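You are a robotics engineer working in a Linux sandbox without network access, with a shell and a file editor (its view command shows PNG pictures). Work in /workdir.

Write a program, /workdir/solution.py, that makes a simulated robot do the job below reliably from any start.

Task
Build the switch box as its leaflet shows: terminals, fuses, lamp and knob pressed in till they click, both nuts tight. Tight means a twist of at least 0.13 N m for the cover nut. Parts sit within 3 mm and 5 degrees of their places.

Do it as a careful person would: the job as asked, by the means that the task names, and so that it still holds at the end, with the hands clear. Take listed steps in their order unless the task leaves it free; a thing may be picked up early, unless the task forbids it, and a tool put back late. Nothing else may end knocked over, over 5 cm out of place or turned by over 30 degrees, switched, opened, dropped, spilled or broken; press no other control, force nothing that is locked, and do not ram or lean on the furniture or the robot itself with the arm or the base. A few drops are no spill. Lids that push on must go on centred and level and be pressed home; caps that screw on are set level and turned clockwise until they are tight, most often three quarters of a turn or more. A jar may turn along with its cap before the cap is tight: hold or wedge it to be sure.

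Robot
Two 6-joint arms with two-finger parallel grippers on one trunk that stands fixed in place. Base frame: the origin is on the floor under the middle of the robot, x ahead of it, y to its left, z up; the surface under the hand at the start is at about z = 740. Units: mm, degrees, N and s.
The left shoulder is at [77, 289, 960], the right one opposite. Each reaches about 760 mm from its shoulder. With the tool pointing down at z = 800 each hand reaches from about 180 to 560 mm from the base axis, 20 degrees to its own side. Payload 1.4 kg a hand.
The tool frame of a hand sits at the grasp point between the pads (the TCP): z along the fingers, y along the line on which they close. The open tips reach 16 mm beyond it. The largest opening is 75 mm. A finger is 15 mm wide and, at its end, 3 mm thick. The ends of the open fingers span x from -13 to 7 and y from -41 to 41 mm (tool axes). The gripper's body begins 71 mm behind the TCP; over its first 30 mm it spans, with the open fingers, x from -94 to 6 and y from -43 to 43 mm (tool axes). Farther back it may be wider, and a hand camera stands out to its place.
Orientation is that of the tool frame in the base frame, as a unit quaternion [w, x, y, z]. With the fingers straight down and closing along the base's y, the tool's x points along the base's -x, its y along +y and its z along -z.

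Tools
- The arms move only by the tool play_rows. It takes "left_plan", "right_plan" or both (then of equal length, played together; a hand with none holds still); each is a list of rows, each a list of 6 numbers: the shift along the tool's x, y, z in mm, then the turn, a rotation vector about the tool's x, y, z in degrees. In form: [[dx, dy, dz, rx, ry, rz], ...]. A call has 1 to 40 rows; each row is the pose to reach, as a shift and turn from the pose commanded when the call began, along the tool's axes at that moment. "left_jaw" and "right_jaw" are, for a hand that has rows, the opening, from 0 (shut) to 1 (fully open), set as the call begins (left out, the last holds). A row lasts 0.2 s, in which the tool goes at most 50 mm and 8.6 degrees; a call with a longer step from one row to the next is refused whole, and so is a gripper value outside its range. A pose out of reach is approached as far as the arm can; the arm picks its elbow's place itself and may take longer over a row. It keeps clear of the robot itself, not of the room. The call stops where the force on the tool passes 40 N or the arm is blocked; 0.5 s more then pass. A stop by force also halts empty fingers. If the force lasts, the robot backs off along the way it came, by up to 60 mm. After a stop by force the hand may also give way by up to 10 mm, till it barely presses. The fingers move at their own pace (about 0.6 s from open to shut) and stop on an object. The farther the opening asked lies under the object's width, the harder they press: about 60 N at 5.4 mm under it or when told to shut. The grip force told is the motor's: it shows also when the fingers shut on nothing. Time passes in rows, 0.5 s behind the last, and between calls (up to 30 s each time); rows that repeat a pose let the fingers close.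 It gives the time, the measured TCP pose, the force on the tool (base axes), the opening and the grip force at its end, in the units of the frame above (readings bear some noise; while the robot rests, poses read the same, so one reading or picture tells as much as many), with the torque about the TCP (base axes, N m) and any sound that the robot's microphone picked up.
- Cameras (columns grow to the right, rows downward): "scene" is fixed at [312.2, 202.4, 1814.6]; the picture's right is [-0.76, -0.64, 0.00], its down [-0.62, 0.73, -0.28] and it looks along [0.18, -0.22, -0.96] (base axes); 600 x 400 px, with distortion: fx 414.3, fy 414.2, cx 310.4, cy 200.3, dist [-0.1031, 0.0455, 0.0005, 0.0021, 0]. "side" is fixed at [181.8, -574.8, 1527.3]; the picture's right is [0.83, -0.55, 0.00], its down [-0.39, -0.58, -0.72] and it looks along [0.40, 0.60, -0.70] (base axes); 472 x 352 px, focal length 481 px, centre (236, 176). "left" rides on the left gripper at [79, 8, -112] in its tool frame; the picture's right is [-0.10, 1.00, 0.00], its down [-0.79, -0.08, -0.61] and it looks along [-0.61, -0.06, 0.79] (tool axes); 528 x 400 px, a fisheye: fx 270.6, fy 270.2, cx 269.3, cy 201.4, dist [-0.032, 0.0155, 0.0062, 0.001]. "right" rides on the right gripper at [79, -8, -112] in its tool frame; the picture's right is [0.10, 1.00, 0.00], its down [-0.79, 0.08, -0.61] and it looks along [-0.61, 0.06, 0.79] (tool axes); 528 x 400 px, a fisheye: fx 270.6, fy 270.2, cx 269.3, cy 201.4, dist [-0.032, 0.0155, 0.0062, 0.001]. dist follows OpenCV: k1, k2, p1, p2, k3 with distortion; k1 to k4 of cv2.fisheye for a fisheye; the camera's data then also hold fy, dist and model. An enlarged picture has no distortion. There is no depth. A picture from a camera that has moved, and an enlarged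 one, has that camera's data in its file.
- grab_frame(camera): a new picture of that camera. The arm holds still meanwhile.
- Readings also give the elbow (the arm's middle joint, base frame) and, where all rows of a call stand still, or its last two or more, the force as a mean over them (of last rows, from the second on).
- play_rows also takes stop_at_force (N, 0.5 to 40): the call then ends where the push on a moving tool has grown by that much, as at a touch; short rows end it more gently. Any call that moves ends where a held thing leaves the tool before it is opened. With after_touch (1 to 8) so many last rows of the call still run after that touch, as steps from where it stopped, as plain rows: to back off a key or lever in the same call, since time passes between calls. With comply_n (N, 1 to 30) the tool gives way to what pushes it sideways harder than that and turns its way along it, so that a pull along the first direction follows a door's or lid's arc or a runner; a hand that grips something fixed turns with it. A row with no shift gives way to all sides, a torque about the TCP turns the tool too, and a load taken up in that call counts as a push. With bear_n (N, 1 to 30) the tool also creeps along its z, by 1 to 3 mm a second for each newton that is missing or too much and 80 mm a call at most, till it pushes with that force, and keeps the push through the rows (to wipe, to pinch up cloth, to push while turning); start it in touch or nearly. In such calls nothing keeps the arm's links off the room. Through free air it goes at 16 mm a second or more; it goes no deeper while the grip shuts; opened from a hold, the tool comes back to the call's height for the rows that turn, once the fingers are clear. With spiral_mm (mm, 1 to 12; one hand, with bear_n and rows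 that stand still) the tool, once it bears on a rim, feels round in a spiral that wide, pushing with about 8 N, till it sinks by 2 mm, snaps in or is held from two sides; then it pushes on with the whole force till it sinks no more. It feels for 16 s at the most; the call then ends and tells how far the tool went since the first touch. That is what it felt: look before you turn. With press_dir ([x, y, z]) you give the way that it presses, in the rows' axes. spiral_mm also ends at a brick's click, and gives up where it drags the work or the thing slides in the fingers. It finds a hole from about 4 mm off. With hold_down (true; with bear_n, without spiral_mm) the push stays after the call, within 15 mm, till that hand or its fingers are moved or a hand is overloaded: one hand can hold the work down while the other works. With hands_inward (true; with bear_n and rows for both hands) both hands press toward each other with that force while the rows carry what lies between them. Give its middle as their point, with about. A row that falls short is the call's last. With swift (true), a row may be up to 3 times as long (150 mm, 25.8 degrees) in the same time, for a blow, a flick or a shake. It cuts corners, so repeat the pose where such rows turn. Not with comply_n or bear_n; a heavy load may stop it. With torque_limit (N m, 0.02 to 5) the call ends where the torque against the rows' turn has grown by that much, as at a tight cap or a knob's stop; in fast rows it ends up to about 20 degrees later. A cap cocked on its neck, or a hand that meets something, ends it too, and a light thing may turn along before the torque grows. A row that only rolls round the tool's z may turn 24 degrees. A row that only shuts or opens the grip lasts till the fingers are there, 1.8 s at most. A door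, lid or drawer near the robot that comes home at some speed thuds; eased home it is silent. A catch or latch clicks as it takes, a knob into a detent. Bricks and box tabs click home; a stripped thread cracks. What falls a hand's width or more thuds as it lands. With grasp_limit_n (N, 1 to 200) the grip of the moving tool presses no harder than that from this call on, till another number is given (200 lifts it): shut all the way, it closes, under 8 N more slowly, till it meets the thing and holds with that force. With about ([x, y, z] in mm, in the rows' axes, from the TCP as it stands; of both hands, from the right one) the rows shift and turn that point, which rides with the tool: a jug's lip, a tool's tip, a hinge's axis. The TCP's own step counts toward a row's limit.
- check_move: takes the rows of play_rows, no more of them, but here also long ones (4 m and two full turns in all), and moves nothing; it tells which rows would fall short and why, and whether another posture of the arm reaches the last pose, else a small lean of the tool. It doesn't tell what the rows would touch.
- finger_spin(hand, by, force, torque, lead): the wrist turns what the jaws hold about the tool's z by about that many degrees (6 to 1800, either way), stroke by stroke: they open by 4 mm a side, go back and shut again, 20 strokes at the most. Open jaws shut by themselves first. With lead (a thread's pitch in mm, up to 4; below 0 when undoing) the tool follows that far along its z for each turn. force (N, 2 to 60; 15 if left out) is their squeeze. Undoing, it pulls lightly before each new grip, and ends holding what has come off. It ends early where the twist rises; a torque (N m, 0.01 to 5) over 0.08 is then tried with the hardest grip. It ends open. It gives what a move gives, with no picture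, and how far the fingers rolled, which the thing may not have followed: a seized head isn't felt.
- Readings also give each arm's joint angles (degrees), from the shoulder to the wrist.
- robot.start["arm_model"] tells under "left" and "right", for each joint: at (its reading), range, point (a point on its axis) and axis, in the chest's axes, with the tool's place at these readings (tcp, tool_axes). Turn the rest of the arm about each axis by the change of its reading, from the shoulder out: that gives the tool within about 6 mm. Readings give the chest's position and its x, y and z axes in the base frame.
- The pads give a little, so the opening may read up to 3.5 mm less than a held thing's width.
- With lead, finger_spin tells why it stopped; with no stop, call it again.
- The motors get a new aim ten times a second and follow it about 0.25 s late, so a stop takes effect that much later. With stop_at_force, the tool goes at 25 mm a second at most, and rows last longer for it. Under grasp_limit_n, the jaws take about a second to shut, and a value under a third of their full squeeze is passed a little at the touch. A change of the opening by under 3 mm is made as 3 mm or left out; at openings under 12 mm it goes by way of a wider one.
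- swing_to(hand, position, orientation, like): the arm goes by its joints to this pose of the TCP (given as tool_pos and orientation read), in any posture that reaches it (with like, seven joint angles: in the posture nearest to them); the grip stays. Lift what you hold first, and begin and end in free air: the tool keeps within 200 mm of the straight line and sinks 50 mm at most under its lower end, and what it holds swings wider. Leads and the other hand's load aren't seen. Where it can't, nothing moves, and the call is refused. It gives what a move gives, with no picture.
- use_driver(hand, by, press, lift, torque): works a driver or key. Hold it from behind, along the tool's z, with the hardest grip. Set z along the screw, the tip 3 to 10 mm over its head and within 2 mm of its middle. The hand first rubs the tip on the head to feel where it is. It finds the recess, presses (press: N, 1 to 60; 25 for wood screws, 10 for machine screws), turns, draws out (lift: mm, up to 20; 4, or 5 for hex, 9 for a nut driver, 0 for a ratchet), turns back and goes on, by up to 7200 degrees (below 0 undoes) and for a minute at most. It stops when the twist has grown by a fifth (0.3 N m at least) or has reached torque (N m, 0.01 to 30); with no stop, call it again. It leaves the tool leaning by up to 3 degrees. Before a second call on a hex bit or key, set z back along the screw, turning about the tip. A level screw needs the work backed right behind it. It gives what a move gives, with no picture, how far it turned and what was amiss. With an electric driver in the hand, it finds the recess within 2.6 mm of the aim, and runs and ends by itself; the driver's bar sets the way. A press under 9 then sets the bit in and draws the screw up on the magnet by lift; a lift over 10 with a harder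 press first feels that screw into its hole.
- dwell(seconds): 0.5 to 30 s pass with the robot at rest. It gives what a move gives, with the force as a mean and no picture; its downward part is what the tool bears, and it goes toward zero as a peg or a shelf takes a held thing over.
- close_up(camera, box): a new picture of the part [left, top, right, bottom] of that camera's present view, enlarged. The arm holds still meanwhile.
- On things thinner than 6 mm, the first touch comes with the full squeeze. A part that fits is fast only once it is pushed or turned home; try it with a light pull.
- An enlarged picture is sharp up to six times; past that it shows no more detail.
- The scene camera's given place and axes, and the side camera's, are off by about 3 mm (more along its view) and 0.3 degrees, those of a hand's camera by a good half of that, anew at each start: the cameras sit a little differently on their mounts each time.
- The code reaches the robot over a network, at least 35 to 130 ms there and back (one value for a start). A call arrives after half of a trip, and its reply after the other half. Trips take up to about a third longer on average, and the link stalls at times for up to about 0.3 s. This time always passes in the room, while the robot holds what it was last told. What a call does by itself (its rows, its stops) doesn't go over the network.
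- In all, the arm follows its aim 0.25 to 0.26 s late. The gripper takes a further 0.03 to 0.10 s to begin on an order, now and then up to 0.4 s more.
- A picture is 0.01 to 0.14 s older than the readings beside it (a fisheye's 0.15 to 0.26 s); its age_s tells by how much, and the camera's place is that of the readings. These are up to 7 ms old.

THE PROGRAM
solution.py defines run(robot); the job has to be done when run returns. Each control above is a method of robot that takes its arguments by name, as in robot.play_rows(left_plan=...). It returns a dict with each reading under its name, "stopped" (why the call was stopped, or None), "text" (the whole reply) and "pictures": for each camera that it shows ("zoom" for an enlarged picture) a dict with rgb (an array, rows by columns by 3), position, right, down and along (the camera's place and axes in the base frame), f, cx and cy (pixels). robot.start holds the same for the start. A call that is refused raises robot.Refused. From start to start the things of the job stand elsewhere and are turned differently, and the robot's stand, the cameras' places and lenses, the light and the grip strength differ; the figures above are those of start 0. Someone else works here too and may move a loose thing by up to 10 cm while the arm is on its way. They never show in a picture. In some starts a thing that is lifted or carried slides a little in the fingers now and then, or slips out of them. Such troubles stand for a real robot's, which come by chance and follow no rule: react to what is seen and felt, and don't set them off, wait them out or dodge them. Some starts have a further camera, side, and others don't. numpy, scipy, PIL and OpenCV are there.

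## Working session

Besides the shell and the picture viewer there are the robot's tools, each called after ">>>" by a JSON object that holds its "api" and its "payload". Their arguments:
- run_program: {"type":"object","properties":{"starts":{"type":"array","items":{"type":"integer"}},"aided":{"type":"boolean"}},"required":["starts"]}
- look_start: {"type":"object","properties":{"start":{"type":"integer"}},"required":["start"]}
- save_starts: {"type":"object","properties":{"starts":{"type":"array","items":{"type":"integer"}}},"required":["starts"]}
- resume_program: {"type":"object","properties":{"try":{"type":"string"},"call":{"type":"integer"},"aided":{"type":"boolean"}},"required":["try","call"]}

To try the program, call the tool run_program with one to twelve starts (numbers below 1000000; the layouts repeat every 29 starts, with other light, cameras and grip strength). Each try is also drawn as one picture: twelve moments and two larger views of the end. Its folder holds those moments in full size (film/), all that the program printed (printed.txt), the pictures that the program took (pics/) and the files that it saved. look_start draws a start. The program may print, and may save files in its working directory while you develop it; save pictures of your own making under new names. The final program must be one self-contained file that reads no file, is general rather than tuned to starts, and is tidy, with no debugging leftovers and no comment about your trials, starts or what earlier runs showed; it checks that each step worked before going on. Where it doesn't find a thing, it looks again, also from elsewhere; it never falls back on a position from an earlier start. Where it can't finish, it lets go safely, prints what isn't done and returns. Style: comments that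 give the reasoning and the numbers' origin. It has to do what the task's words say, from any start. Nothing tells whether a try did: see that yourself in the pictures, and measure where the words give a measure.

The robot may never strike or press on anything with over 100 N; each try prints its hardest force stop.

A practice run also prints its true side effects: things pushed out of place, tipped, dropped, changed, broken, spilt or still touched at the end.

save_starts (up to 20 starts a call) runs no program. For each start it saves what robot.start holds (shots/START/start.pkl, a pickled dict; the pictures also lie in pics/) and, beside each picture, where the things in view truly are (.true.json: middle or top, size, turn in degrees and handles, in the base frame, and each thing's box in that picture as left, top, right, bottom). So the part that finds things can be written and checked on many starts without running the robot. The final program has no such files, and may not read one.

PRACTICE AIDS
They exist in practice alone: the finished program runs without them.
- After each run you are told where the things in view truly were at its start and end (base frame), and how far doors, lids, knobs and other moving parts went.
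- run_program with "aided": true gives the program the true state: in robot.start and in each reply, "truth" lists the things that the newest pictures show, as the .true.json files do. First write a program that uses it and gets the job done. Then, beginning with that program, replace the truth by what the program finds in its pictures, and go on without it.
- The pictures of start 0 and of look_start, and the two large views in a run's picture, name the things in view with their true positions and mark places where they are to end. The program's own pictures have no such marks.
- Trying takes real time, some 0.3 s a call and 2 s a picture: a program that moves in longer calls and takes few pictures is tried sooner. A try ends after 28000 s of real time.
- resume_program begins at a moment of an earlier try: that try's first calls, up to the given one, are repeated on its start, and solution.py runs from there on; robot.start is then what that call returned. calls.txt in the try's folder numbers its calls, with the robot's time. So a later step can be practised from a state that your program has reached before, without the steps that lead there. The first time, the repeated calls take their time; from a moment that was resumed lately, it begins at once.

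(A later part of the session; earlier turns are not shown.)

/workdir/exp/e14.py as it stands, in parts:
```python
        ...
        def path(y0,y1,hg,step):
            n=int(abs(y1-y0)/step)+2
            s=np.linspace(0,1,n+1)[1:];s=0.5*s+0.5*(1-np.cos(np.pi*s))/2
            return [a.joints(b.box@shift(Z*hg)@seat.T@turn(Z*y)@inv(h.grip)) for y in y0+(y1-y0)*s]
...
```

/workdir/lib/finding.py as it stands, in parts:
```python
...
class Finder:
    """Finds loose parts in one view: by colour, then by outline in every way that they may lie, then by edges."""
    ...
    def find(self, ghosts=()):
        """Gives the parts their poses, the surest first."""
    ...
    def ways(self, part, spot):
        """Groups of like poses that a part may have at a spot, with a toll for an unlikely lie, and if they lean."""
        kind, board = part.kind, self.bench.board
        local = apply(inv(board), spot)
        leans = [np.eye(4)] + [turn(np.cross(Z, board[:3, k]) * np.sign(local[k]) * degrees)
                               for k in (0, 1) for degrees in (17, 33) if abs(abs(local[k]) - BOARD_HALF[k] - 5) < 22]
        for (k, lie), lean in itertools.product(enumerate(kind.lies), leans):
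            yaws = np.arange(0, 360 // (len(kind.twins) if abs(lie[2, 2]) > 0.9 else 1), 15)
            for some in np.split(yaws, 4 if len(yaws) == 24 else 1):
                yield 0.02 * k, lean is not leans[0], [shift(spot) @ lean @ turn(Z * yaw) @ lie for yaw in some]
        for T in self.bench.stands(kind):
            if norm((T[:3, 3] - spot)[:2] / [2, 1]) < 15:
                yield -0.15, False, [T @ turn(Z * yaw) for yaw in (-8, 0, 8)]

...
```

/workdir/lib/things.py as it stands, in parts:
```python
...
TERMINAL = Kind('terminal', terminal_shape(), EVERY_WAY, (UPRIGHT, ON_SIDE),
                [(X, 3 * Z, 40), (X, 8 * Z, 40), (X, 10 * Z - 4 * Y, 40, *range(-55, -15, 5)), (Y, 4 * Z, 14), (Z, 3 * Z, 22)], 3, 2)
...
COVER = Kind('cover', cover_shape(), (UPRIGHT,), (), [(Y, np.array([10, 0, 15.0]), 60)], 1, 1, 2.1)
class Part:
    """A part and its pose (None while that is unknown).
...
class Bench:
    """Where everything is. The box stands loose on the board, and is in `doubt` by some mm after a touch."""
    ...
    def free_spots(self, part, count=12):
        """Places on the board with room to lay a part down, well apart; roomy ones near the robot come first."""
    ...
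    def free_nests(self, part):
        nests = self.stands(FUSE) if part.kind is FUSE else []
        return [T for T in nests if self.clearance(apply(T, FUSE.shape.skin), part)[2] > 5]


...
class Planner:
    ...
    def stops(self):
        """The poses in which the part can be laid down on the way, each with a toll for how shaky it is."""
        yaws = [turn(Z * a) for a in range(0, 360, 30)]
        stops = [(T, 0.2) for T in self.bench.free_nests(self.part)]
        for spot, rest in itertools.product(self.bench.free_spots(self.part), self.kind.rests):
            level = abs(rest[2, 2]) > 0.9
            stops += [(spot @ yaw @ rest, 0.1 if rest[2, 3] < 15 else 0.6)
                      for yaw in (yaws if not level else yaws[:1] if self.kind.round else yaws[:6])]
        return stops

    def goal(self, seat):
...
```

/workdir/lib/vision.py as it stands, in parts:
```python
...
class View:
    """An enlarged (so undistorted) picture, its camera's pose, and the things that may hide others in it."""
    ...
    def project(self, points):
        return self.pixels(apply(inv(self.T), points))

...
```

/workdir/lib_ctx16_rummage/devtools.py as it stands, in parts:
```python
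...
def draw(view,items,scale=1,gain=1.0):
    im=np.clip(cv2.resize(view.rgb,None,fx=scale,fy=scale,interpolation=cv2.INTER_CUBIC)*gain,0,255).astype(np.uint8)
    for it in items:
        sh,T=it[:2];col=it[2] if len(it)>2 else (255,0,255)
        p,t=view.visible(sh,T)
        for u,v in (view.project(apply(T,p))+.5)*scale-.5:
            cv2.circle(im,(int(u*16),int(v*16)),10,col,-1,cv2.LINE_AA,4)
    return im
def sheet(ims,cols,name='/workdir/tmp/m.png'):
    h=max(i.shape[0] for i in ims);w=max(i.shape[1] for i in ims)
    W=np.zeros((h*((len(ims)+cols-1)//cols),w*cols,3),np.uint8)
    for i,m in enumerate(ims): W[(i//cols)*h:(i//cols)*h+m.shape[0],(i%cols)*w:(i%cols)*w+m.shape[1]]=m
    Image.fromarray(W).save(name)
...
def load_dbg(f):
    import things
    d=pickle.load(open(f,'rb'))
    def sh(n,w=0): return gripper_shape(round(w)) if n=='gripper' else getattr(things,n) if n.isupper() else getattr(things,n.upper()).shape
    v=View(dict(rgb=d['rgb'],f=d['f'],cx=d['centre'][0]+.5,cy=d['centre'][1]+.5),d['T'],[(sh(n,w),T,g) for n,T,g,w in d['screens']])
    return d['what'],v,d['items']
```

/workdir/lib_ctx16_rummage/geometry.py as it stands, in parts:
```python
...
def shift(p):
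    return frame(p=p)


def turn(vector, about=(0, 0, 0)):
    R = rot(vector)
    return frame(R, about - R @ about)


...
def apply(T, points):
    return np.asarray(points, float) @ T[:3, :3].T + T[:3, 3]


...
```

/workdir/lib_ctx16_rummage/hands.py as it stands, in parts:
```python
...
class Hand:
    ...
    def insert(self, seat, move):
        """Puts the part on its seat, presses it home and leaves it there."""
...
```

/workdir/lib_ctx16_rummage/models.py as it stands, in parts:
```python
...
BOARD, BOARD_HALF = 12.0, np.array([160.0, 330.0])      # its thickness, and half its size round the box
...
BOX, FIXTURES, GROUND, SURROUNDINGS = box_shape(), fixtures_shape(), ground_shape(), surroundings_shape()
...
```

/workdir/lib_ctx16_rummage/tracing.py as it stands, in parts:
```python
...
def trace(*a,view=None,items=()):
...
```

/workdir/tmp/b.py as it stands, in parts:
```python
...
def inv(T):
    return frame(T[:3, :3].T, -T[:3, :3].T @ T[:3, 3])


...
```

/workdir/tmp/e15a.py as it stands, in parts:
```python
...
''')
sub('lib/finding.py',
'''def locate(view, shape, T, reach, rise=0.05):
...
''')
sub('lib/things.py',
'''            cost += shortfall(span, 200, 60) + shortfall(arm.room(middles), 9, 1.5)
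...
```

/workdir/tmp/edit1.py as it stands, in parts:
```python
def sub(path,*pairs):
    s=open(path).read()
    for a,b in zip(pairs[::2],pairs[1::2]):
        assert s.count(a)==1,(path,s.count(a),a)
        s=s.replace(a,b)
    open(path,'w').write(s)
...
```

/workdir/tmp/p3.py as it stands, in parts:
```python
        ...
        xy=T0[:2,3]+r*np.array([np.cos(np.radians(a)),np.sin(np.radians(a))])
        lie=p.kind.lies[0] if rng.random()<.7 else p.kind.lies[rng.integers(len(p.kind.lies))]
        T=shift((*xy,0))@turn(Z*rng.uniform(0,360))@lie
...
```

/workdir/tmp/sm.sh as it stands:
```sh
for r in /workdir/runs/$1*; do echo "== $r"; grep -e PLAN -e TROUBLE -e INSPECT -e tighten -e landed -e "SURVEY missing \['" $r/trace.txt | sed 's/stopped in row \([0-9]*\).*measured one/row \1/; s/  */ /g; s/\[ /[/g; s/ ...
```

```bash
cd /workdir; python3 - <<'E'
import sys;sys.path.insert(0,'tmp')
from edit1 import *
sub('lib/things.py',"""        yaws = [turn(Z * a) for a in range(0, 360, 30)]
        stops = [(T, 0.2) for T in self.bench.free_nests(self.part)]
        for spot, rest in itertools.product(self.bench.free_spots(self.part), self.kind.rests):
            level = abs(rest[2, 2]) > 0.9
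            stops += [(spot @ yaw @ rest, 0.1 if rest[2, 3] < 15 else 0.6)
                      for yaw in (yaws if not level else yaws[:1] if self.kind.round else yaws[:6])]
        return stops
""","""        kind, yaws = self.kind, [turn(Z * a) for a in range(0, 360, 30)]
        stops = [(T, 0.2) for T in self.bench.free_nests(self.part)]
        # A part that has fallen awkwardly may have to be turned on the level before a hand can tip it over.
        now = max(kind.lies, key=lambda lie: ((self.part.T @ kind.twins)[:, 2, :3] @ lie[2, :3]).max())
        rests = kind.rests + [now] * (kind is not COVER and not any(np.allclose(now, rest) for rest in kind.rests))
        for spot, rest in itertools.product(self.bench.free_spots(self.part), rests):
            level = abs(rest[2, 2]) > 0.9
            stops += [(spot @ yaw @ rest, 0.1 if rest[2, 3] < 15 else 0.6)
                      for yaw in (yaws if not level else yaws[:1] if kind.round else yaws[:6])]
        return stops
""")
E
sed -i 's/if rng.random()<.7 else/if rng.random()<float(sys.argv[3]) else/' tmp/p3.py
(timeout 560 python3 tmp/p3.py 1 400 0 > tmp/p3_1.txt 2>&1 &) ; timeout 560 python3 tmp/p3.py 2 400 0 > tmp/p3_2.txt 2>&1; cat tmp/p3_[12].txt | cut -c1-3 | sort | uniq -c; grep -h "BAD\|Error\|shove" tmp/p3_[12].txt | cut -c1-260
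```

```text
      5 BAD
    387 ok 
ok  26 grey terminal [652.   2. 772.] -121.0 [-1.  0.  0.] 6s ['the  shove', 'the  shove'] 0.2 l w14 d1.5 CD45>CD45 (0.2,0.0)@-131,90,20 | l w14 d10.0 BD35>CD55 (0.0,0.0)@-131,10,14 | l w40 d4.0 CD20>CD20 (0.0,0.2)
BAD 19 green terminal [653. -69. 766.] -139.0 [ 0.  0. -1.] 3s [] 6.0 r w40 d1.5 CD45>CD45 (6.0,0.0)@-130,11,14 | l w40 d1.5 CD55>BD35 (0.0,0.0)@-130,91,7 | l w40 d1.5 BD35>CD55 (0.0,0.0)@-130,11,14 | l w40 d7.0 BD5>BD5 (0.0,0.0)
BAD 19 green terminal [ 621. -161.  772.] -232.0 [-1.  0.  0.] 3s ['the  shove', 'the  shove', 'the  shove', 'no  is in reach', 'no  is in reach'] 99.0 
ok  9 grey terminal [ 618. -308.  772.] -274.0 [-1.  0.  0.] 3s ['the  shove'] 0.9 r w14 d4.0 CD25>CD25 (0.9,0.0)@-90,-230,20 | r w14 d10.0 BD40>CD50 (0.0,0.0)@-130,-70,14 | r w40 d7.0 CD40>CD40 (0.0,0.8)
BAD 27 grey terminal [662. -36. 772.] -106.0 [-1.  0.  0.] 2s [] 5.6 r w14 d7.0 CD50>BD40 (5.6,0.0)@-130,-69,14 | l w40 d1.5 CD25>CD25 (0.0,0.4)
ok  8 cable grommet [659.  75. 766.] 49.0 [-1.  0.  0.] 3s ['the  shove'] 0.4 l w25 d1.5 CD45>CD45 (0.4,0.0)@-131,91,14 | l w13 d10.0 BD35>CD55 (0.0,0.0)@-31,191,13 | l w13 d10.0 CD15>CD15 (0.0,0.0)
BAD 14 cable grommet [607. 157. 766.] 40.0 [-1.  0.  0.] 6s [] 5.2 l w25 d10.0 CD45>CD45 (5.2,0.1)@-130,-91,14 | l w13 d10.0 BD35>CD55 (0.0,0.0)@-130,-91,13 | l w13 d10.0 CD15>CD15 (0.0,0.0)
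ok  25 fuse carrier [ 671. -181.  773.] -96.0 [-1.  0.  0.] 2s ['the  shove', 'the  shove'] 0.8 r w18 d10.0 CD35>CD35 (0.8,0.0)@-130,50,21 | r w18 d1.5 BD45>CD45 (0.0,0.4)
BAD 25 blue terminal [ 601. -177.  766.] -93.0 [ 0.  0. -1.] 6s [] 4.6 r w40 d1.5 CD20>CD20 (4.6,0.0)@-130,50,14 | r w40 d1.5 CD55>BD35 (0.0,0.0)@-90,-230,7 | r w40 d1.5 BD35>CD55 (0.1,0.0)@-130,50,14 | r w40 d7.0 CD30>CD30 (0.0,0.4)
ok  16 fuse carrier [646. -42. 773.] -164.0 [-1.  0.  0.] 2s ['the  shove'] 0.1 r w18 d7.0 CD45>CD45 (0.1,0.0)@-130,-211,21 | r w18 d1.5 BD40>CD50 (0.0,0.6)
ok  17 grey terminal [ 631. -230.  772.] -251.0 [-1.  0.  0.] 4s ['the  shove', 'the  shove', 'the  shove'] 0.1 r w14 d10.0 CD5>CD5 (0.1,0.0)@-130,-90,20 | l w14 d10.0 CD50>BD40 (0.0,0.0)@-130,-90,14 | l w40 d1.5 CD25>CD25 (0.0,0.4)
ok  26 cover nut [650. -58. 760.] -181.0 [ 0.  0. -1.] 8s ['the  shove'] 0.7 r w21 d1.5 CD30>CD30 (0.5,0.3)@-131,-10,8 | l w21 d1.5 BD35>CD55 (0.3,0.0)@-131,-210,11 | r w21 d1.5 CD55>BD35 (0.7,0.0)@-131,-210,8 | l w21 d4.0 CD20>CD20 (0.0,0.2)
```

```bash
cd /workdir; cat tmp/rm1.py; bash tmp/sm.sh 047_start146 150 | head -60; grep DROPPED runs/047*/trace.txt
```

```text
import sys;sys.path.insert(0,'/workdir/lib')
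from devtools import *
from job import *
import things,tracing,os
# rm1.py RUN:id:kind[:tone] ... : rummage in SURVEY pictures
ims=[]
for a in sys.argv[1:]:
    r,n,k=a.split(':');run=glob.glob(f'/workdir/runs/{r}*')[0]
    w,v,items=load_dbg(f'{run}/dbg/{int(n):03d}.pkl');box=items[-1][1];v.screens=[]
    parts=[Part(nm,getattr(things,nm.upper()),'pale',T) for nm,T in items[:-1]]
    b=Bench(parts,box,box)
    for p in parts: p.seated=b.in_box(p.T[:3,3])
    kind={'green':TERMINAL,'blue':TERMINAL,'grey':TERMINAL}.get(k) or getattr(things,k.upper())
    me=Part(k,kind,{'green':'green','blue':'blue','grommet':'dark'}.get(k,'pale'));b.parts.append(me)
    if os.path.exists('trace.txt'): os.remove('trace.txt')
    tracing.S['on']=True;t=time.time();F=Finder(v,b,[me]);fit=F.rummage(me,[])
    print(a,'%.1fs'%(time.time()-t),fit and (apply(inv(box),fit.T[:3,3]),fit.T[2,:3],fit.count,round(fit.found,2),round(fit.evidence(v,3),1)))
    if os.path.exists('trace.txt'): os.system("grep cand trace.txt | sed 's/  */ /g' | sort -t' ' -k99 | awk '{print $NF, $0}' | sort -rn | cut -d' ' -f2- | head -%d"%(int(os.environ.get('N',0))))
    c=v.project(box[:3,3]+Z*20);S=460;kk=1.15
    v2=View(dict(rgb=cv2.warpAffine(v.rgb,np.array([[kk,0,S/2-kk*c[0]],[0,kk,S/3-kk*c[1]]]),(S,S*2//3),flags=cv2.INTER_CUBIC),f=v.f*kk,cx=(v.centre[0]-c[0])*kk+S/2+.5,cy=(v.centre[1]-c[1])*kk+S/3+.5),v.T,v.screens)
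    ims.append(draw(v2,[(kind.shape,fit.T)] if fit else []))
sheet(ims,3)
== /workdir/runs/047_start146
54 PLAN green terminal 2.61 ['r w40 d1.5 CD45>BD45 (0.2,0.0)@-130,-109,14', 'l w40 d10.0 CD35>CD35 (0.0,0.1)'] 
81 TROUBLE green terminal the held thing left the tool 
107 PLAN green terminal 8.02 ['l w22 d1.5 CD30>CD30 (4.1,0.0)@-130,-109,7', 'r w40 d1.5 BD35>CD55 (0.0,1.5)'] 
117 TROUBLE green terminal the fingers do not get the green terminal 
142 PLAN green terminal 4.93 ['l w22 d1.5 CD30>CD30 (1.0,0.0)@-130,-109,7', 'r w40 d1.5 BD35>CD55 (0.0,1.5)'] 
145 PLAN green terminal 8.80 ['l w22 d1.5 CD30>CD30 (4.8,0.0)@-130,-109,7', 'r w40 d1.5 BD35>CD55 (0.0,1.5)'] 
152 TROUBLE green terminal the fingers do not get the green terminal 
177 PLAN green terminal 5.34 ['l w22 d1.5 CD25>CD25 (0.8,0.0)@-130,-108,7', 'r w40 d1.5 BD35>CD55 (0.0,1.5)'] 
177 PLAN shove green terminal right [502.24 10.32 779.22] [519.84 76.01 779.22] [0.4 0.3 -0.87] [-0.18 0.95 0.25] 
180 TROUBLE green terminal the green terminal is not where it was 
203 SURVEY missing ['green terminal'] #24
206 PLAN green terminal 9.46 ['l w22 d1.5 CD15>CD15 (5.5,0.0)@-130,-28,7', 'r w40 d1.5 BD35>CD55 (0.0,1.5)'] 
212 TROUBLE green terminal the fingers meet something at the green terminal 
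237 SURVEY missing ['green terminal'] #27
240 PLAN green terminal 9.45 ['l w22 d1.5 CD15>CD15 (5.5,0.0)@-130,-28,7', 'r w40 d1.5 BD35>CD55 (0.0,1.5)'] 
246 TROUBLE green terminal the fingers meet something at the green terminal 
271 SURVEY missing ['green terminal'] #30
274 PLAN green terminal 10.21 ['r w40 d4.0 CD25>CD25 (6.1,0.3)@-130,-108,7', 'r w40 d1.5 BD35>CD55 (0.0,1.5)'] 
278 TROUBLE green terminal the green terminal is not where it was 
303 SURVEY missing ['green terminal'] #33
306 PLAN green terminal 10.08 ['l w22 d1.5 CD15>CD15 (5.5,0.0)@-130,-28,7', 'r w40 d1.5 BD35>CD55 (0.0,1.5)'] 
312 TROUBLE green terminal the fingers meet something at the green terminal 
337 SURVEY missing ['green terminal'] #36
340 PLAN green terminal 10.05 ['l w22 d1.5 CD15>CD15 (5.5,0.0)@-130,-28,7', 'r w40 d1.5 BD35>CD55 (0.0,1.5)'] 
346 TROUBLE green terminal the fingers meet something at the green terminal 
371 SURVEY missing ['green terminal'] #39
374 PLAN green terminal 10.42 ['l w22 d1.5 CD30>CD30 (5.9,0.0)@-130,-108,7', 'r w40 d1.5 BD35>CD55 (0.0,1.5)'] 
376 PLAN green terminal 9.22 ['l w22 d1.5 CD15>CD15 (5.3,0.0)@-130,-28,7', 'r w40 d1.5 BD35>CD55 (0.0,1.5)'] 
378 PLAN green terminal 9.09 ['l w22 d1.5 CD30>CD30 (4.5,0.0)@-130,-108,7', 'r w40 d1.5 BD35>CD55 (0.0,1.5)'] 
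387 TROUBLE green terminal the fingers do not get the green terminal 
412 SURVEY missing ['green terminal'] #44
415 PLAN green terminal 10.21 ['r w40 d1.5 CD25>CD25 (5.7,0.0)@-129,-106,7', 'r w40 d1.5 BD35>CD55 (0.0,1.5)'] 
419 TROUBLE green terminal the green terminal is not where it was 
444 SURVEY missing ['green terminal'] #47
447 PLAN green terminal 10.76 ['l w22 d1.5 CD15>CD15 (5.6,0.0)@-129,-26,7', 'r w40 d1.5 BD35>CD55 (0.0,1.5)'] 
runs/047_start145/trace.txt:[79 177s] DROPPED green terminal [-128.96  -30.8    14.85] 
runs/047_start145/trace.txt:[122 262s] DROPPED green terminal [-73.71  22.34  92.72] 
runs/047_start145/trace.txt:[461 1057s] DROPPED fuse carrier [ 17.84 -46.58  79.63] 
runs/047_start146/trace.txt:[81 168s] DROPPED green terminal [-9.97 -7.08 86.95] 
runs/047_start148/trace.txt:[405 981s] DROPPED pilot lamp [  32.92 -294.93   71.6 ] 
runs/047_start150/trace.txt:[244 586s] DROPPED fuse carrier [ 18.18 -44.08  42.37] 
```

```bash
cd /workdir; grep "SURVEY" runs/047_start146/trace.txt | head -4; cat > tmp/rm2.py <<'E'
import sys;sys.path.insert(0,'/workdir/lib')
from devtools import *
from job import *
import things,tracing,os
ims=[]
ways0=Finder.ways
def ways(self,part,spot):
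    yield from ways0(self,part,spot)
    if os.environ.get('L'):
        kind,board=part.kind,self.bench.board
        for (k,lie),lean in itertools.product(enumerate(kind.lies),[turn(board[:3,a]*d) for a in(0,1) for d in(-25,25)]):
            yaws = np.arange(0, 360 // (len(kind.twins) if abs(lie[2, 2]) > 0.9 else 1), 15)
            for some in np.split(yaws, 4 if len(yaws) == 24 else 1):
                yield 0.02 * k, True, [shift(spot) @ lean @ turn(Z * yaw) @ lie for yaw in some]
Finder.ways=ways
for a in sys.argv[1:]:
    r,n,k=a.split(':');run=glob.glob(f'/workdir/runs/{r}*')[0]
    w,v,items=load_dbg(f'{run}/dbg/{int(n):03d}.pkl');box=items[-1][1];v.screens=[]
    parts=[Part(nm,getattr(things,nm.upper()),'pale',T) for nm,T in items[:-1]]
    inb=lambda s:(np.abs(apply(inv(box),s)[:2])<BOX.high[:2]).all()
    print('was',[(p.name,p.T[:3,3],p.T[2,:3]) for p in parts if inb(p.T[:3,3])])
    parts=[p for p in parts if not inb(p.T[:3,3])]
    b=Bench(parts,box,box)
    kind={'green':TERMINAL,'blue':TERMINAL,'grey':TERMINAL}.get(k) or getattr(things,k.upper())
    me=Part(k,kind,{'green':'green','blue':'blue','grommet':'dark'}.get(k,'pale'));b.parts.append(me)
    if os.path.exists('trace.txt'): os.remove('trace.txt')
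    tracing.S['on']=True;t=time.time();F=Finder(v,b,[me]);F.find()
    print(a,'%.1fs'%(time.time()-t),me.T is not None and (me.T[:3,3],me.T[2,:3]))
    if os.path.exists('trace.txt'): os.system("grep cand trace.txt | sed 's/  */ /g' | awk '{print $NF, $0}' | sort -rn | cut -d' ' -f2- | head -%d"%(int(os.environ.get('N',0))))
    c=v.project(me.T[:3,3] if me.T is not None else box[:3,3]+Z*20);S=400;kk=2.5
    v2=View(dict(rgb=cv2.warpAffine(v.rgb,np.array([[kk,0,S/2-kk*c[0]],[0,kk,S/3-kk*c[1]]]),(S,S*2//3),flags=cv2.INTER_CUBIC),f=v.f*kk,cx=(v.centre[0]-c[0])*kk+S/2+.5,cy=(v.centre[1]-c[1])*kk+S/3+.5),v.T,v.screens)
    ims.append(draw(v2,[(kind.shape,me.T)] if me.T is not None else []))
sheet(ims,4)
E
ids=$(grep SURVEY runs/047_start146/trace.txt | sed 's/.*#//' | sed -n '2,5p'); args=$(for i in $ids; do echo 047_start146:$i:green; done); N=3 python3 tmp/rm2.py $args; L=1 N=3 python3 tmp/rm2.py $args
```

```text
[30 53s] SURVEY missing []  #1
[107 202s] SURVEY missing []  #17
[142 270s] SURVEY missing []  #19
[177 338s] SURVEY missing []  #22
[ 2s] cand green [520.16 46.9 763.3 ] [ 0. 1. -0.] 996.37 0.00 False 0.81 0.76 0.82 0.90 
[ 2s] cand green [519.36 47.15 767.95] [ 0.12 0.99 -0.04] 996.37 0.00 True 0.85 0.82 0.89 0.79 
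[ 2s] cand green [517.36 41.37 763.3 ] [-0. 1. 0.] 826.13 0.00 False 0.62 0.59 0.58 0.69 
[ 2s] cand green [518.35 46.48 763.3 ] [ 0. 1. -0.] 952.24 0.00 False 0.86 0.72 0.85 0.95 
[ 2s] cand green [517.42 46.81 768.12] [ 0.1 0.99 -0.06] 952.24 0.00 True 0.85 0.77 0.87 0.75 
[ 2s] cand green [515.22 41.15 763.3 ] [-0. 1. 0.] 778.70 0.00 False 0.63 0.56 0.57 0.68 
[ 3s] cand green [516.9 46.06 763.3 ] [ 0. 1. -0.] 888.87 0.00 False 0.86 0.70 0.83 0.90 
[ 3s] cand green [515.54 46.67 768.7 ] [ 0.09 0.99 -0.06] 888.87 0.00 True 0.85 0.72 0.84 0.74 
[ 3s] cand green [513.54 40.91 763.3 ] [-0. 1. 0.] 722.65 0.00 False 0.61 0.54 0.55 0.63 
[ 3s] cand green [516.92 46.07 763.3 ] [ 0. 1. -0.] 887.93 0.00 False 0.86 0.70 0.83 0.90 
[ 3s] cand green [515.71 46.56 768.58] [ 0.11 0.99 -0.06] 887.93 0.00 True 0.85 0.74 0.86 0.75 
[ 3s] cand green [513.56 40.9 763.3 ] [-0. 1. 0.] 722.02 0.00 False 0.61 0.54 0.55 0.63 
was [('terminal', array([520.16,  46.9 , 763.3 ]), array([ 0.,  1., -0.]))]
047_start146:17:green 0.6s (array([520.16,  46.9 , 763.3 ]), array([ 0.,  1., -0.]))
was [('terminal', array([518.35,  46.48, 763.3 ]), array([ 0.,  1., -0.]))]
047_start146:19:green 0.5s (array([518.35,  46.48, 763.3 ]), array([ 0.,  1., -0.]))
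was [('terminal', array([516.9 ,  46.06, 763.3 ]), array([ 0.,  1., -0.]))]
047_start146:22:green 0.5s (array([516.9 ,  46.06, 763.3 ]), array([ 0.,  1., -0.]))
was []
047_start146:24:green 0.5s (array([516.92,  46.07, 763.3 ]), array([ 0.,  1., -0.]))
[ 2s] cand green [520.73 46.48 770.98] [ 0.45 0.89 -0.08] 1005.06 0.00 False 0.86 0.85 0.93 1.06 
[ 2s] cand green [519.91 46.78 768.46] [ 0.27 0.96 -0.02] 955.84 0.00 False 0.89 0.90 0.98 0.98 
[ 2s] cand green [520.16 46.9 763.3 ] [ 0. 1. -0.] 996.37 0.00 False 0.81 0.76 0.82 0.90 
[ 3s] cand green [518.75 46.08 770.56] [ 0.43 0.9 -0.09] 974.83 0.00 False 0.85 0.80 0.88 0.99 
[ 3s] cand green [518.35 46.48 763.3 ] [ 0. 1. -0.] 952.24 0.00 False 0.86 0.72 0.85 0.95 
[ 3s] cand green [517.94 46.35 768.43] [ 0.26 0.96 -0.03] 884.17 0.00 True 0.90 0.85 0.95 0.83 
[ 4s] cand green [516.39 46. 768.29] [ 0.26 0.97 -0.02] 819.70 0.00 False 0.91 0.82 0.95 0.99 
[ 4s] cand green [517.09 45.86 770.05] [ 0.4 0.91 -0.09] 924.12 0.00 False 0.84 0.78 0.86 0.97 
[ 4s] cand green [516.9 46.06 763.3 ] [ 0. 1. -0.] 888.87 0.00 False 0.86 0.70 0.83 0.90 
[ 5s] cand green [517.09 45.86 770.06] [ 0.4 0.91 -0.09] 923.28 0.00 False 0.84 0.78 0.86 1.00 
[ 5s] cand green [516.92 46.07 763.3 ] [ 0. 1. -0.] 887.93 0.00 False 0.86 0.70 0.83 0.90 
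[ 5s] cand green [516.39 45.99 768.22] [ 0.25 0.97 -0.02] 818.94 0.00 True 0.90 0.81 0.93 0.81 
was [('terminal', array([520.16,  46.9 , 763.3 ]), array([ 0.,  1., -0.]))]
047_start146:17:green 1.0s (array([520.73,  46.48, 770.98]), array([ 0.45,  0.89, -0.08]))
was [('terminal', array([518.35,  46.48, 763.3 ]), array([ 0.,  1., -0.]))]
047_start146:19:green 1.2s (array([518.75,  46.08, 770.56]), array([ 0.43,  0.9 , -0.09]))
was [('terminal', array([516.9 ,  46.06, 763.3 ]), array([ 0.,  1., -0.]))]
047_start146:22:green 1.1s (array([516.39,  46.  , 768.29]), array([ 0.26,  0.97, -0.02]))
was []
047_start146:24:green 1.1s (array([517.09,  45.86, 770.06]), array([ 0.4 ,  0.91, -0.09]))
```

View /workdir/tmp/m.png

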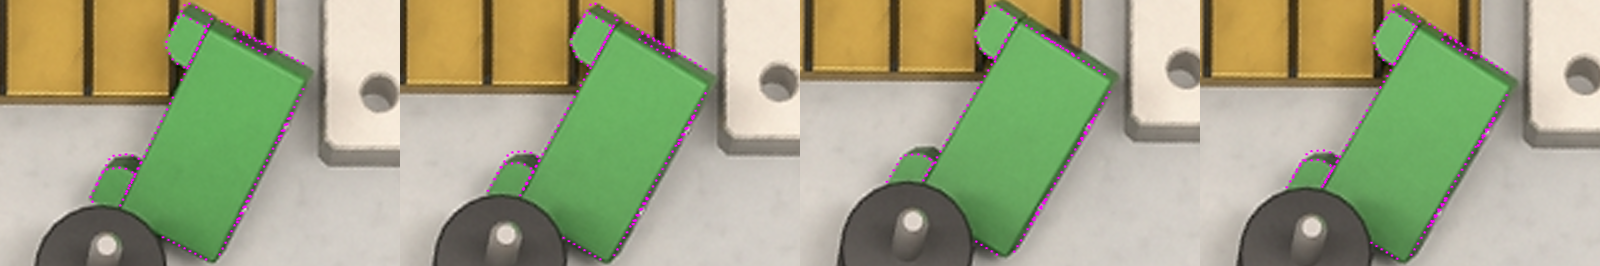

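```bash
cd /workdir; python3 - <<'E'
import sys;sys.path.insert(0,'tmp')
from edit1 import *
sub('lib/finding.py',"""        local = apply(inv(board), spot)
        leans = [np.eye(4)] + [turn(np.cross(Z, board[:3, k]) * np.sign(local[k]) * degrees)
                               for k in (0, 1) for degrees in (17, 33) if abs(abs(local[k]) - BOARD_HALF[k] - 5) < 22]
""","""        local, in_box = apply(inv(board), spot), (np.abs(apply(inv(self.bench.box), spot)[:2]) < BOX.high[:2]).all()
        # A part may lean on the board's edge, or any way on the fittings in the box.
        slopes = [(k, np.sign(local[k]) * degrees) for k in (0, 1) for degrees in (17, 33) if abs(abs(local[k]) - BOARD_HALF[k] - 5) < 22]
        slopes += [(k, degrees) for k in (0, 1) for degrees in (-25, 25) if in_box]
        leans = [np.eye(4)] + [turn(np.cross(Z, board[:3, k]) * degrees) for k, degrees in slopes]
""")
E
ids=$(grep SURVEY runs/047_start146/trace.txt | sed 's/.*#//' | sed -n '2,3p'); python3 tmp/rm2.py $(for i in $ids; do echo 047_start146:$i:green; done); time python3 tmp/f3.py 2>&1 | tail -20
```

```text
was [('terminal', array([520.16,  46.9 , 763.3 ]), array([ 0.,  1., -0.]))]
047_start146:17:green 1.1s (array([519.9 ,  46.78, 768.48]), array([ 0.27,  0.96, -0.02]))
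was [('terminal', array([518.35,  46.48, 763.3 ]), array([ 0.,  1., -0.]))]
047_start146:19:green 1.2s (array([518.75,  46.08, 770.57]), array([ 0.43,  0.9 , -0.09]))cut: write error: Broken pipe

real	3m35.336s
user	3m32.820s
sys	0m3.816s
```

```bash
cd /workdir; cat lib/shapes.py lib/models.py
```

```text
from geometry import *

# ----------------------------------------------------------------------------------------------------
# Shapes
# ----------------------------------------------------------------------------------------------------


class Shape:
    """A thing as convex solids (to hide and to collide) and as edges (to be found in pictures)."""

    def __init__(self, step):
        self.step = step
        self.hulls, self.rods, self.soft, self.rounding, self.tones = [], [], [], {}, {}
        self.points, self.tangents = np.zeros((0, 3)), np.zeros((0, 3))

    def paint(self, tone):
        """Gives the solid that was added last a colour of its own."""
        self.tones[len(self.hulls) - 1] = tone

    def add_edge(self, points, tangents):
        self.points = np.vstack([self.points, points])
        self.tangents = np.vstack([self.tangents, tangents])

    def line(self, *corners):
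        for a, b in zip(np.array(corners[:-1], float), np.array(corners[1:], float)):
            n = max(1, round(norm(b - a) / self.step - 0.13))
            self.add_edge(a + np.outer((np.arange(n) + 0.5) / n, b - a), np.tile(unit(b - a), (n, 1)))

    def circle(self, x, y, z, r):
        a = np.linspace(0, 2 * np.pi, max(12, int(2 * np.pi * r / self.step)), endpoint=False)
        self.add_edge(np.c_[x + r * np.cos(a), y + r * np.sin(a), z + 0 * a], np.c_[-np.sin(a), np.cos(a), 0 * a])

    def prism(self, outline, axis, low, high, edges='lhs'):
        """A convex outline drawn out along an axis, with edges at its (l)ow end, (h)igh end and (s)ides."""
        ends = [np.insert(np.array(outline, float), axis, v, axis=1) for v in (low, high)]
        self.hulls.append(np.vstack(ends))
        for key, ring in zip('lh', ends):
            if key in edges:
                self.line(*ring, ring[0])
        if 's' in edges:
            for a, b in zip(*ends):
                self.line(a, b)

    def block(self, x0, x1, y0, y1, z0, z1, edges='lhs', cut=0.0):
        self.prism(rectangle(x0, x1, y0, y1, cut), 2, z0, z1, edges)

    def soft_block(self, low, high, r):
        """A block whose edges are rounded with radius r."""
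        self.block(*np.c_[low, high].ravel(), '')
        self.rounding[len(self.hulls) - 1] = 0.35 * r
        middle, half, axes = np.add(low, high) / 2, np.subtract(high, low) / 2 - r, np.eye(3)
        for k, a, b in itertools.product(range(3), (-1, 1), (-1, 1)):
            a, b = a * axes[k - 1], b * axes[k - 2]
            for t in np.linspace(-half[k], half[k], round(2 * half[k] / self.step - 0.13) + 2)[1:-1]:
                self.soft.append([middle + (a + b) * half + t * axes[k], axes[k], a * r, b * r])

    def rod(self, x, y, r, z0, z1, edges='lhs', ribs=0.0):
        """A rod along z. Ribs stand out by so much, and make its outline wider."""
        a = np.arange(12) * np.pi / 6
        self.prism(np.c_[x + r * np.cos(a), y + r * np.sin(a)], 2, z0, z1, '')
        for key, z in zip('lh', (z0, z1)):
            if key in edges:
                self.circle(x, y, z, r)
        if 's' in edges:
            self.rods.append((x, y, r + ribs, z0, z1))

    def dome(self, r, z0, z1, rounding):
        """A rod round the z axis whose upper edge is rounded."""
        self.rods.append((0, 0, r, z0, z1 - rounding))
        outs = np.array([rot(Z * a) @ X for a in np.arange(0, 360, 360 / int(2 * np.pi * r / self.step))])
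        self.soft += [[out * (r - rounding) + Z * (z1 - rounding), np.cross(Z, out), out * rounding, Z * rounding]
                      for out in outs]
        rings = ((r, z0), (r, z1 - rounding), (r - 0.3 * rounding, z1 - 0.3 * rounding), (r - rounding, z1))
        self.hulls.append(np.array([rot(Z * a) @ (x, 0, z) for x, z in rings for a in range(0, 360, 30)]))

    def done(self):
        faces = [np.unique(ConvexHull(h).equations.round(5), axis=0) for h in self.hulls]
        most = max(len(f) for f in faces)
        self.planes = np.array([np.vstack([f] + [f[:1]] * (most - len(f))) for f in faces], np.float32)
        self.rounding = np.array([[self.rounding.get(i, 0)] for i in range(len(faces))], np.float32)
        self.corners = np.vstack(self.hulls)
        self.low, self.high = self.corners.min(axis=0), self.corners.max(axis=0)
        self.soft = np.reshape(self.soft, (-1, 4, 3))
        return self

    def edges(self, eye, shading):
        """Points and tangents of all edges, with the outlines of round parts as seen from `eye`."""
        points, tangents = [self.points], [self.tangents]
        if len(self.soft):
            # A rounded edge shows where the view grazes it; a tight one also by its shading, between two faces.
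            core, along, a, b = self.soft.transpose(1, 0, 2)
            facing = [((eye - core - n) * n).sum(axis=1) > 0 for n in (a, b)]
            graze = unit(np.cross(along, eye - core))
            graze *= np.sign((graze * (a + b)).sum(axis=1, keepdims=True))
            out = np.where((facing[0] != facing[1])[:, None], graze, unit(a + b) * (shading & (norm(a) < 2))[:, None])
            points.append(core + out * norm(a)[:, None])
            tangents.append(along)
        for x, y, r, z0, z1 in self.rods:
            n = max(2, round((z1 - z0) / self.step - 0.13))
            z = z0 + (np.arange(n) + 0.5) / n * (z1 - z0)
            toward = np.arctan2(eye[1] - y, eye[0] - x)
            aside = np.arccos(r / max(np.hypot(eye[0] - x, eye[1] - y), r))
            for a in (toward - aside, toward + aside):
                points.append(np.c_[x + r * np.cos(a) + 0 * z, y + r * np.sin(a) + 0 * z, z])
                tangents.append(np.tile(Z, (n, 1)))
        return np.vstack(points), np.vstack(tangents)

    def hides(self, points, eye, grow=-0.12):
        """Which points the solids, grown by `grow`, hide from `eye`."""
        normal, offset = self.planes[..., :3], self.planes[..., 3] + self.rounding - np.float32(grow)
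        start = (normal @ eye.astype(np.float32) + offset)[..., None]
        rate = normal @ (points - eye).astype(np.float32).T
        t = -start / np.where(np.abs(rate) < 1e-6, np.float32(1e-6), rate)
        enter = np.where(rate <= -1e-6, t, 0).max(axis=1)
        leave = np.where(rate > -1e-6, t, 1).min(axis=1)
        return (enter < np.minimum(leave, 1)).any(axis=0)

    def distance(self, points):
        """Each point's distance from the nearest solid (below 0 inside; too small off corners)."""
        heights = self.planes[..., :3] @ np.asarray(points, np.float32).T + self.planes[..., 3:]
        return heights.max(axis=1).min(axis=0)

    def top(self, points):
        """The height of the highest solid over or under each point (-inf beside them all)."""
        sides = self.planes[..., :2] @ np.asarray(points, np.float32)[:, :2].T + self.planes[..., 3:]
        up = self.planes[..., 2:3]
        z = np.where(up > 0.01, -sides / np.maximum(up, 0.01), np.inf).min(axis=1)
        return np.where((sides + up * z[:, None]).max(axis=1) < 0.05, z, -np.inf).max(axis=0)

    def skin(self):
        """Points on the solids' edges, at most 4 mm apart."""
        pairs = [h[list(pair)] for h in self.hulls for face in ConvexHull(h).simplices
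                 for pair in itertools.combinations(face, 2)]
        points = np.vstack([np.linspace(a, b, int(norm(b - a) / 4) + 2) for a, b in pairs])
        return points[np.unique((points / 2).round(), axis=0, return_index=True)[1]]
from shapes import *

# ----------------------------------------------------------------------------------------------------
# The things. All sizes were measured in enlarged pictures. The box's frame has its origin on the board
# under the box's middle; the switch is at its -x side and the rail at its +y end.
# ----------------------------------------------------------------------------------------------------

RIM, COVER_TOP, STUD_TOP, SHAFT_TOP = 42.0, 44.5, 58.0, 55.0
RAIL_X, RAIL_TOP, HOLDER_TOP = 15.95, 11.0, 18.0
SLOTS, HOLDERS, STUDS = (16.0, 33.0, 50.0), (-15.9, -45.9), (76.0, -76.0)     # their y
NOTCH_X, NOTCH_Y, NOTCH_FLOOR = -30.0, 90.0, 20.0
SHAFT, LAMP_HOLE = (-36.0, 40.0), (-36.0, -40.0)
BOARD, BOARD_HALF = 12.0, np.array([160.0, 330.0])      # its thickness, and half its size round the box
NESTS, NEST_TOP = [(35.0, -175.0), (35.0, -235.0)], 12.0      # pairs of bars on which a fuse can stand
LAMP_RING, COVER_REST = (35.0, -295.0), (85.0, 225.0)


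def box_shape():
    s = Shape(2.0)
    for m in (1, -1):
        s.block(m * 58.9, m * 56, -91.5, 91.5, 0, RIM, '')
        s.line((m * 58.9, -91.5, RIM), (m * 58.9, 91.5, RIM))
        for z in (4.3, RIM):
            s.line((m * 56, -88.5, z), (m * 56, 88.5, z))
        s.line((-56, m * 88.5, 4.3), (56, m * 88.5, 4.3))
        for z in (1.1, 3.6):        # the base plate
            s.line((-59, m * 91.6, z), (59, m * 91.6, z))
            s.line((m * 59, -91.6, z), (m * 59, 91.6, z))
        for corner, notch in ((-58.9, NOTCH_X - 11), (58.9, NOTCH_X + 11)):
            s.block(corner, notch, m * 91.5, m * 88.5, 0, RIM, '')
            for y, x in ((m * 91.5, corner), (m * 88.5, corner * 56 / 59)):
                s.line((x, y, RIM), (notch, y, RIM), (notch, y, NOTCH_FLOOR), (NOTCH_X, y, NOTCH_FLOOR))
            s.line((corner, m * 91.5, 4), (corner, m * 91.5, RIM))
        s.block(NOTCH_X - 11, NOTCH_X + 11, m * 91.5, m * 88.5, 0, NOTCH_FLOOR, '')
    s.block(-58.9, 58.9, -91.5, 91.5, 0, 4.3, '')
    for y in STUDS:
        s.rod(0, y, 4.85, 4, RIM)
        s.paint('brass')
        s.rod(0, y, 2.85, RIM, STUD_TOP - 1, 's')
        s.circle(0, y, STUD_TOP, 1.9)
    s.rod(*SHAFT, 12.8, 4, 35.85)
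    s.paint('dark')
    s.rod(*SHAFT, 3.0, 36, SHAFT_TOP - 1, 's')
    s.circle(*SHAFT, SHAFT_TOP + 0.2, 1.8)
    for y in HOLDERS:
        s.block(RAIL_X - 22.9, RAIL_X + 22.9, y - 10.85, y + 10.85, 4.6, HOLDER_TOP, 'lh', 2.0)
        for m in (1, -1):
            s.circle(RAIL_X + m * 12, y, HOLDER_TOP, 3.35)
    s.block(RAIL_X - 11, RAIL_X + 11, 4, 61.9, 4, RAIL_TOP, 'h')
    s.paint('brass')
    for y in 7.5 + 17 * np.arange(4):       # the dividers between the terminals' slots
        s.prism([(y - 0.65, RAIL_TOP), (y + 0.65, RAIL_TOP), (y + 0.65, 17), (y, 19.1), (y - 0.65, 17)],
                0, RAIL_X - 11, RAIL_X + 11, '')
        s.paint('dark')
        s.line((RAIL_X - 11, y, 19.1), (RAIL_X + 11, y, 19.1))
        for m in (1, -1):
            s.line(*[(RAIL_X + x, y + m * 0.65, z) for x, z in ((-11, 17), (-11, RAIL_TOP), (11, RAIL_TOP), (11, 17))])
    return s.done()


def fixtures_shape():
    """What stands fixed on the board beside the box."""
    s = Shape(1.5)
    for (x, y), m in itertools.product(NESTS, (1, -1)):
        s.block(x - 21, x + 21, y + m * 4.5, y + m * 11.5, 0, NEST_TOP)
    for a in range(0, 360, 45):
        s.prism([np.add(LAMP_RING, rot(Z * b)[:2, 0] * r) for b, r in ((a, 9), (a, 12.5), (a + 45, 12.5), (a + 45, 9))],
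                2, 0, 11.5, '')
    s.block(*np.add(np.repeat(COVER_REST, 2), (-58, 58, -70, 70)), 0, NEST_TOP, '')
    return s.done()


def ground_shape():
    """The board and the table under it."""
    s = Shape(8.0)
    s.block(*np.c_[-BOARD_HALF, BOARD_HALF].ravel(), -BOARD, 0, 'h')
    s.block(-600, 600, -900, 900, -BOARD - 50, -BOARD, '')
    return s.done()


def surroundings_shape():
    """Room that is left to other things: all behind the board, and a low layer off its ends."""
    s = Shape(8.0)
    x, y = BOARD_HALF
    s.block(x + 35, 600, -900, 900, -BOARD, 300, '')
    for m in (1, -1):
        s.block(-x - 40, 600, m * (y + 60), m * 900, -BOARD, 30, '')
    return s.done()


# A part's frame has its origin in the part's middle and stands as the part does in the finished box.
def terminal_shape():
    s = Shape(1.3)
    s.soft_block((-20, -7, -8), (20, 7, 14), 0.8)
    for m in (1, -1):
        s.prism([(m * 20, -8), (m * 20, -14), (m * 13.4, -14), (m * 11.3, -10.9), (m * 11.3, -8)], 1, -7, 7)
        s.circle(m * 9, 0, 14.4, 3.2)
        s.line(*[(m * 20.1, y, z) for y, z in rectangle(-4, 4, -3, 5) + [(-4, -3)]])
    return s.done()


def fuse_shape():
    s = Shape(1.3)
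    s.soft_block((-21, -9, -4), (21, 9, 14), 1.5)
    for m in (1, -1):
        s.rod(m * 12, 0, 2.95, -11, -4, 'hs')
        s.paint('brass')
        s.rod(m * 12, 0, 1.3, -14, -11, 'l')
    return s.done()


def grommet_shape():
    s = Shape(1.3)
    s.block(-10.6, 10.6, -2.02, 2.02, -8.7, 12.6, '')
    for m in (1, -1):
        flange = [(m * y, z) for y, z in ((6.55, 12.6), (6.55, -12.6), (3.53, -12.6), (2.02, -9.6), (2.02, 12.6))]
        s.prism(flange, 0, -14.05, 14.05, 'lh')
        for y, z in flange[:3]:
            s.line((-14.05, y, z), (14.05, y, z))
        s.line(*[(m * x, y, 12.6) for x, y in ((14.05, 2.02), (10.6, 2.02), (10.6, -2.02), (14.05, -2.02))])
        s.line((m * 10.6, 2.02, -8.7), (m * 10.6, -2.02, -8.7))
    return s.done()


def nut_shape():
    s = Shape(1.1)
    s.rod(0, 0, 10.58, -2.6, 7.5, ribs=0.32)
    s.rod(0, 0, 7.22, -7.5, -2.6, 'ls')
    s.circle(0, 0, 7.5, 3.25)
    s.circle(0, 0, -7.5, 3.6)
    return s.done()


def knob_shape():
    s = Shape(1.3)
    s.rod(0, 0, 13.72, -8, 3, 'ls', ribs=0.16)
    s.dome(13.1, 3, 7.9, 1.8)
    return s.done()


def lamp_shape():
    s = Shape(1.0)
    s.dome(8.92, 4.1, 16, 4.2)
    s.circle(0, 0, 4.1, 8.92)
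    s.rod(0, 0, 10.92, 0, 2.65, 'ls')
    s.paint('pale')
    s.circle(0, 0, 3.15, 10.38)
    s.rod(0, 0, 7.4, -13.7, 0, 's')
    s.rod(0, 0, 5.6, -16, -13.7, 'l')
    return s.done()


def cover_shape():
    """The cover's origin is in the middle of its upper face."""
    s = Shape(2.0)
    s.block(-59.95, 59.95, -92.4, 92.4, RIM - COVER_TOP, 0, 'h', 3.0)
    holes = [(0, y, 3.7) for y in STUDS] + [(45, y, 1.6) for y in (7.8, 18.8, 29.8)]
    for x, y, r in holes + [(*SHAFT, 4.1), (*LAMP_HOLE, 7.8)]:
        s.circle(x, y, 0, r)
    for x in (35.9, 41.4):          # a slot
        s.line((x, 62, 0), (x, 74, 0))
    s.block(4, 16, -30, 30, 11, 21.5, '')       # the handle
    s.paint('dark')
    for m in (1, -1):
        s.block(4.6, 15.4, m * 29.1, m * 19.2, 0, 11, 'l')
        s.paint('dark')
    return s.done()


BOX, FIXTURES, GROUND, SURROUNDINGS = box_shape(), fixtures_shape(), ground_shape(), surroundings_shape()

# A finger is a wedge with a flat inner face. Rows: the tool's z, the x of its slanted back, its thickness.
TIP, FINGER_FRONT = 16.0, 6.5
FINGER = np.array([(TIP, -5.5, 2.6), (0, -19, 5.0), (-14, -28, 7.8), (-30, -49, 18), (-50, -94, 26), (-66, -94, 26)])
PAD = 0.4                                      # a finger's face lies this much outside the opening read


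@functools.lru_cache(None)
def gripper_shape(opening):
    """The gripper as its camera sees it, with the fingers' outlines as edges."""
    s = Shape(1.0)
    for m in (1, -1):
        def out(thickness):
            return m * (opening / 2 + PAD + thickness)
        for rows in zip(FINGER[:-1], FINGER[1:]):
            s.hulls.append(np.array([(x, out(y), z) for z, back, thick in rows
                                     for x in (FINGER_FRONT, back) for y in (0, thick)]))
        s.line((-26.3, out(0), -12), (-17.5, out(0), 2), (-5.3, out(0), 15.5), (5.5, out(0), TIP))
        s.line(*[(FINGER_FRONT, out(y), z) for y, z in ((0.3, 15), (1.8, 15), (2.6, 14), (5, 0), (7.8, -14))])
    s.block(-94, FINGER_FRONT, -45, 45, -100, -60, '')
    return s.done()


def gripper_skin():
    """Points all over the shut gripper, and for each the way it goes as the fingers open."""
    points, sides = [], []
    for z in np.r_[np.arange(TIP, -30, -3.0), np.arange(-32, -67, -6.0)]:
        back, thick = (np.interp(-z, -FINGER[:, 0], FINGER[:, k]) for k in (1, 2))
        gap = 3 if z > -30 else 8
        xs = np.linspace(back, FINGER_FRONT, int((FINGER_FRONT - back) / gap) + 2)
        ys = np.linspace(0, thick, int(thick / gap) + 2)
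        for x, y, m in itertools.product(xs, ys, (1, -1)):
            if x in xs[[0, -1]] or y in ys[[0, -1]]:
                points.append((x, m * (y + PAD), z))
                sides.append(m)
    # The body, the motor and wrist behind it, the camera's rod, and the camera on either side of it.
    for box in ((-94, 6.5, -45, 45, -101, -66), (-80, -8, -36, 36, -200, -101),
                (0, 75, -14, 14, -127, -115), (74, 98, -20, 20, -133, -108)):
        grid = [np.linspace(a, b, int((b - a) / 12) + 2) for a, b in zip(box[::2], box[1::2])]
        shell = [p for p in itertools.product(*grid) if any(v in g[[0, -1]] for v, g in zip(p, grid))]
        points += shell
        sides += [0] * len(shell)
    return np.array(points), np.outer(sides, Y / 2)


SKIN, SKIN_OPENING = gripper_skin()
SKIN_HULL = SKIN[ConvexHull(SKIN).vertices]
```

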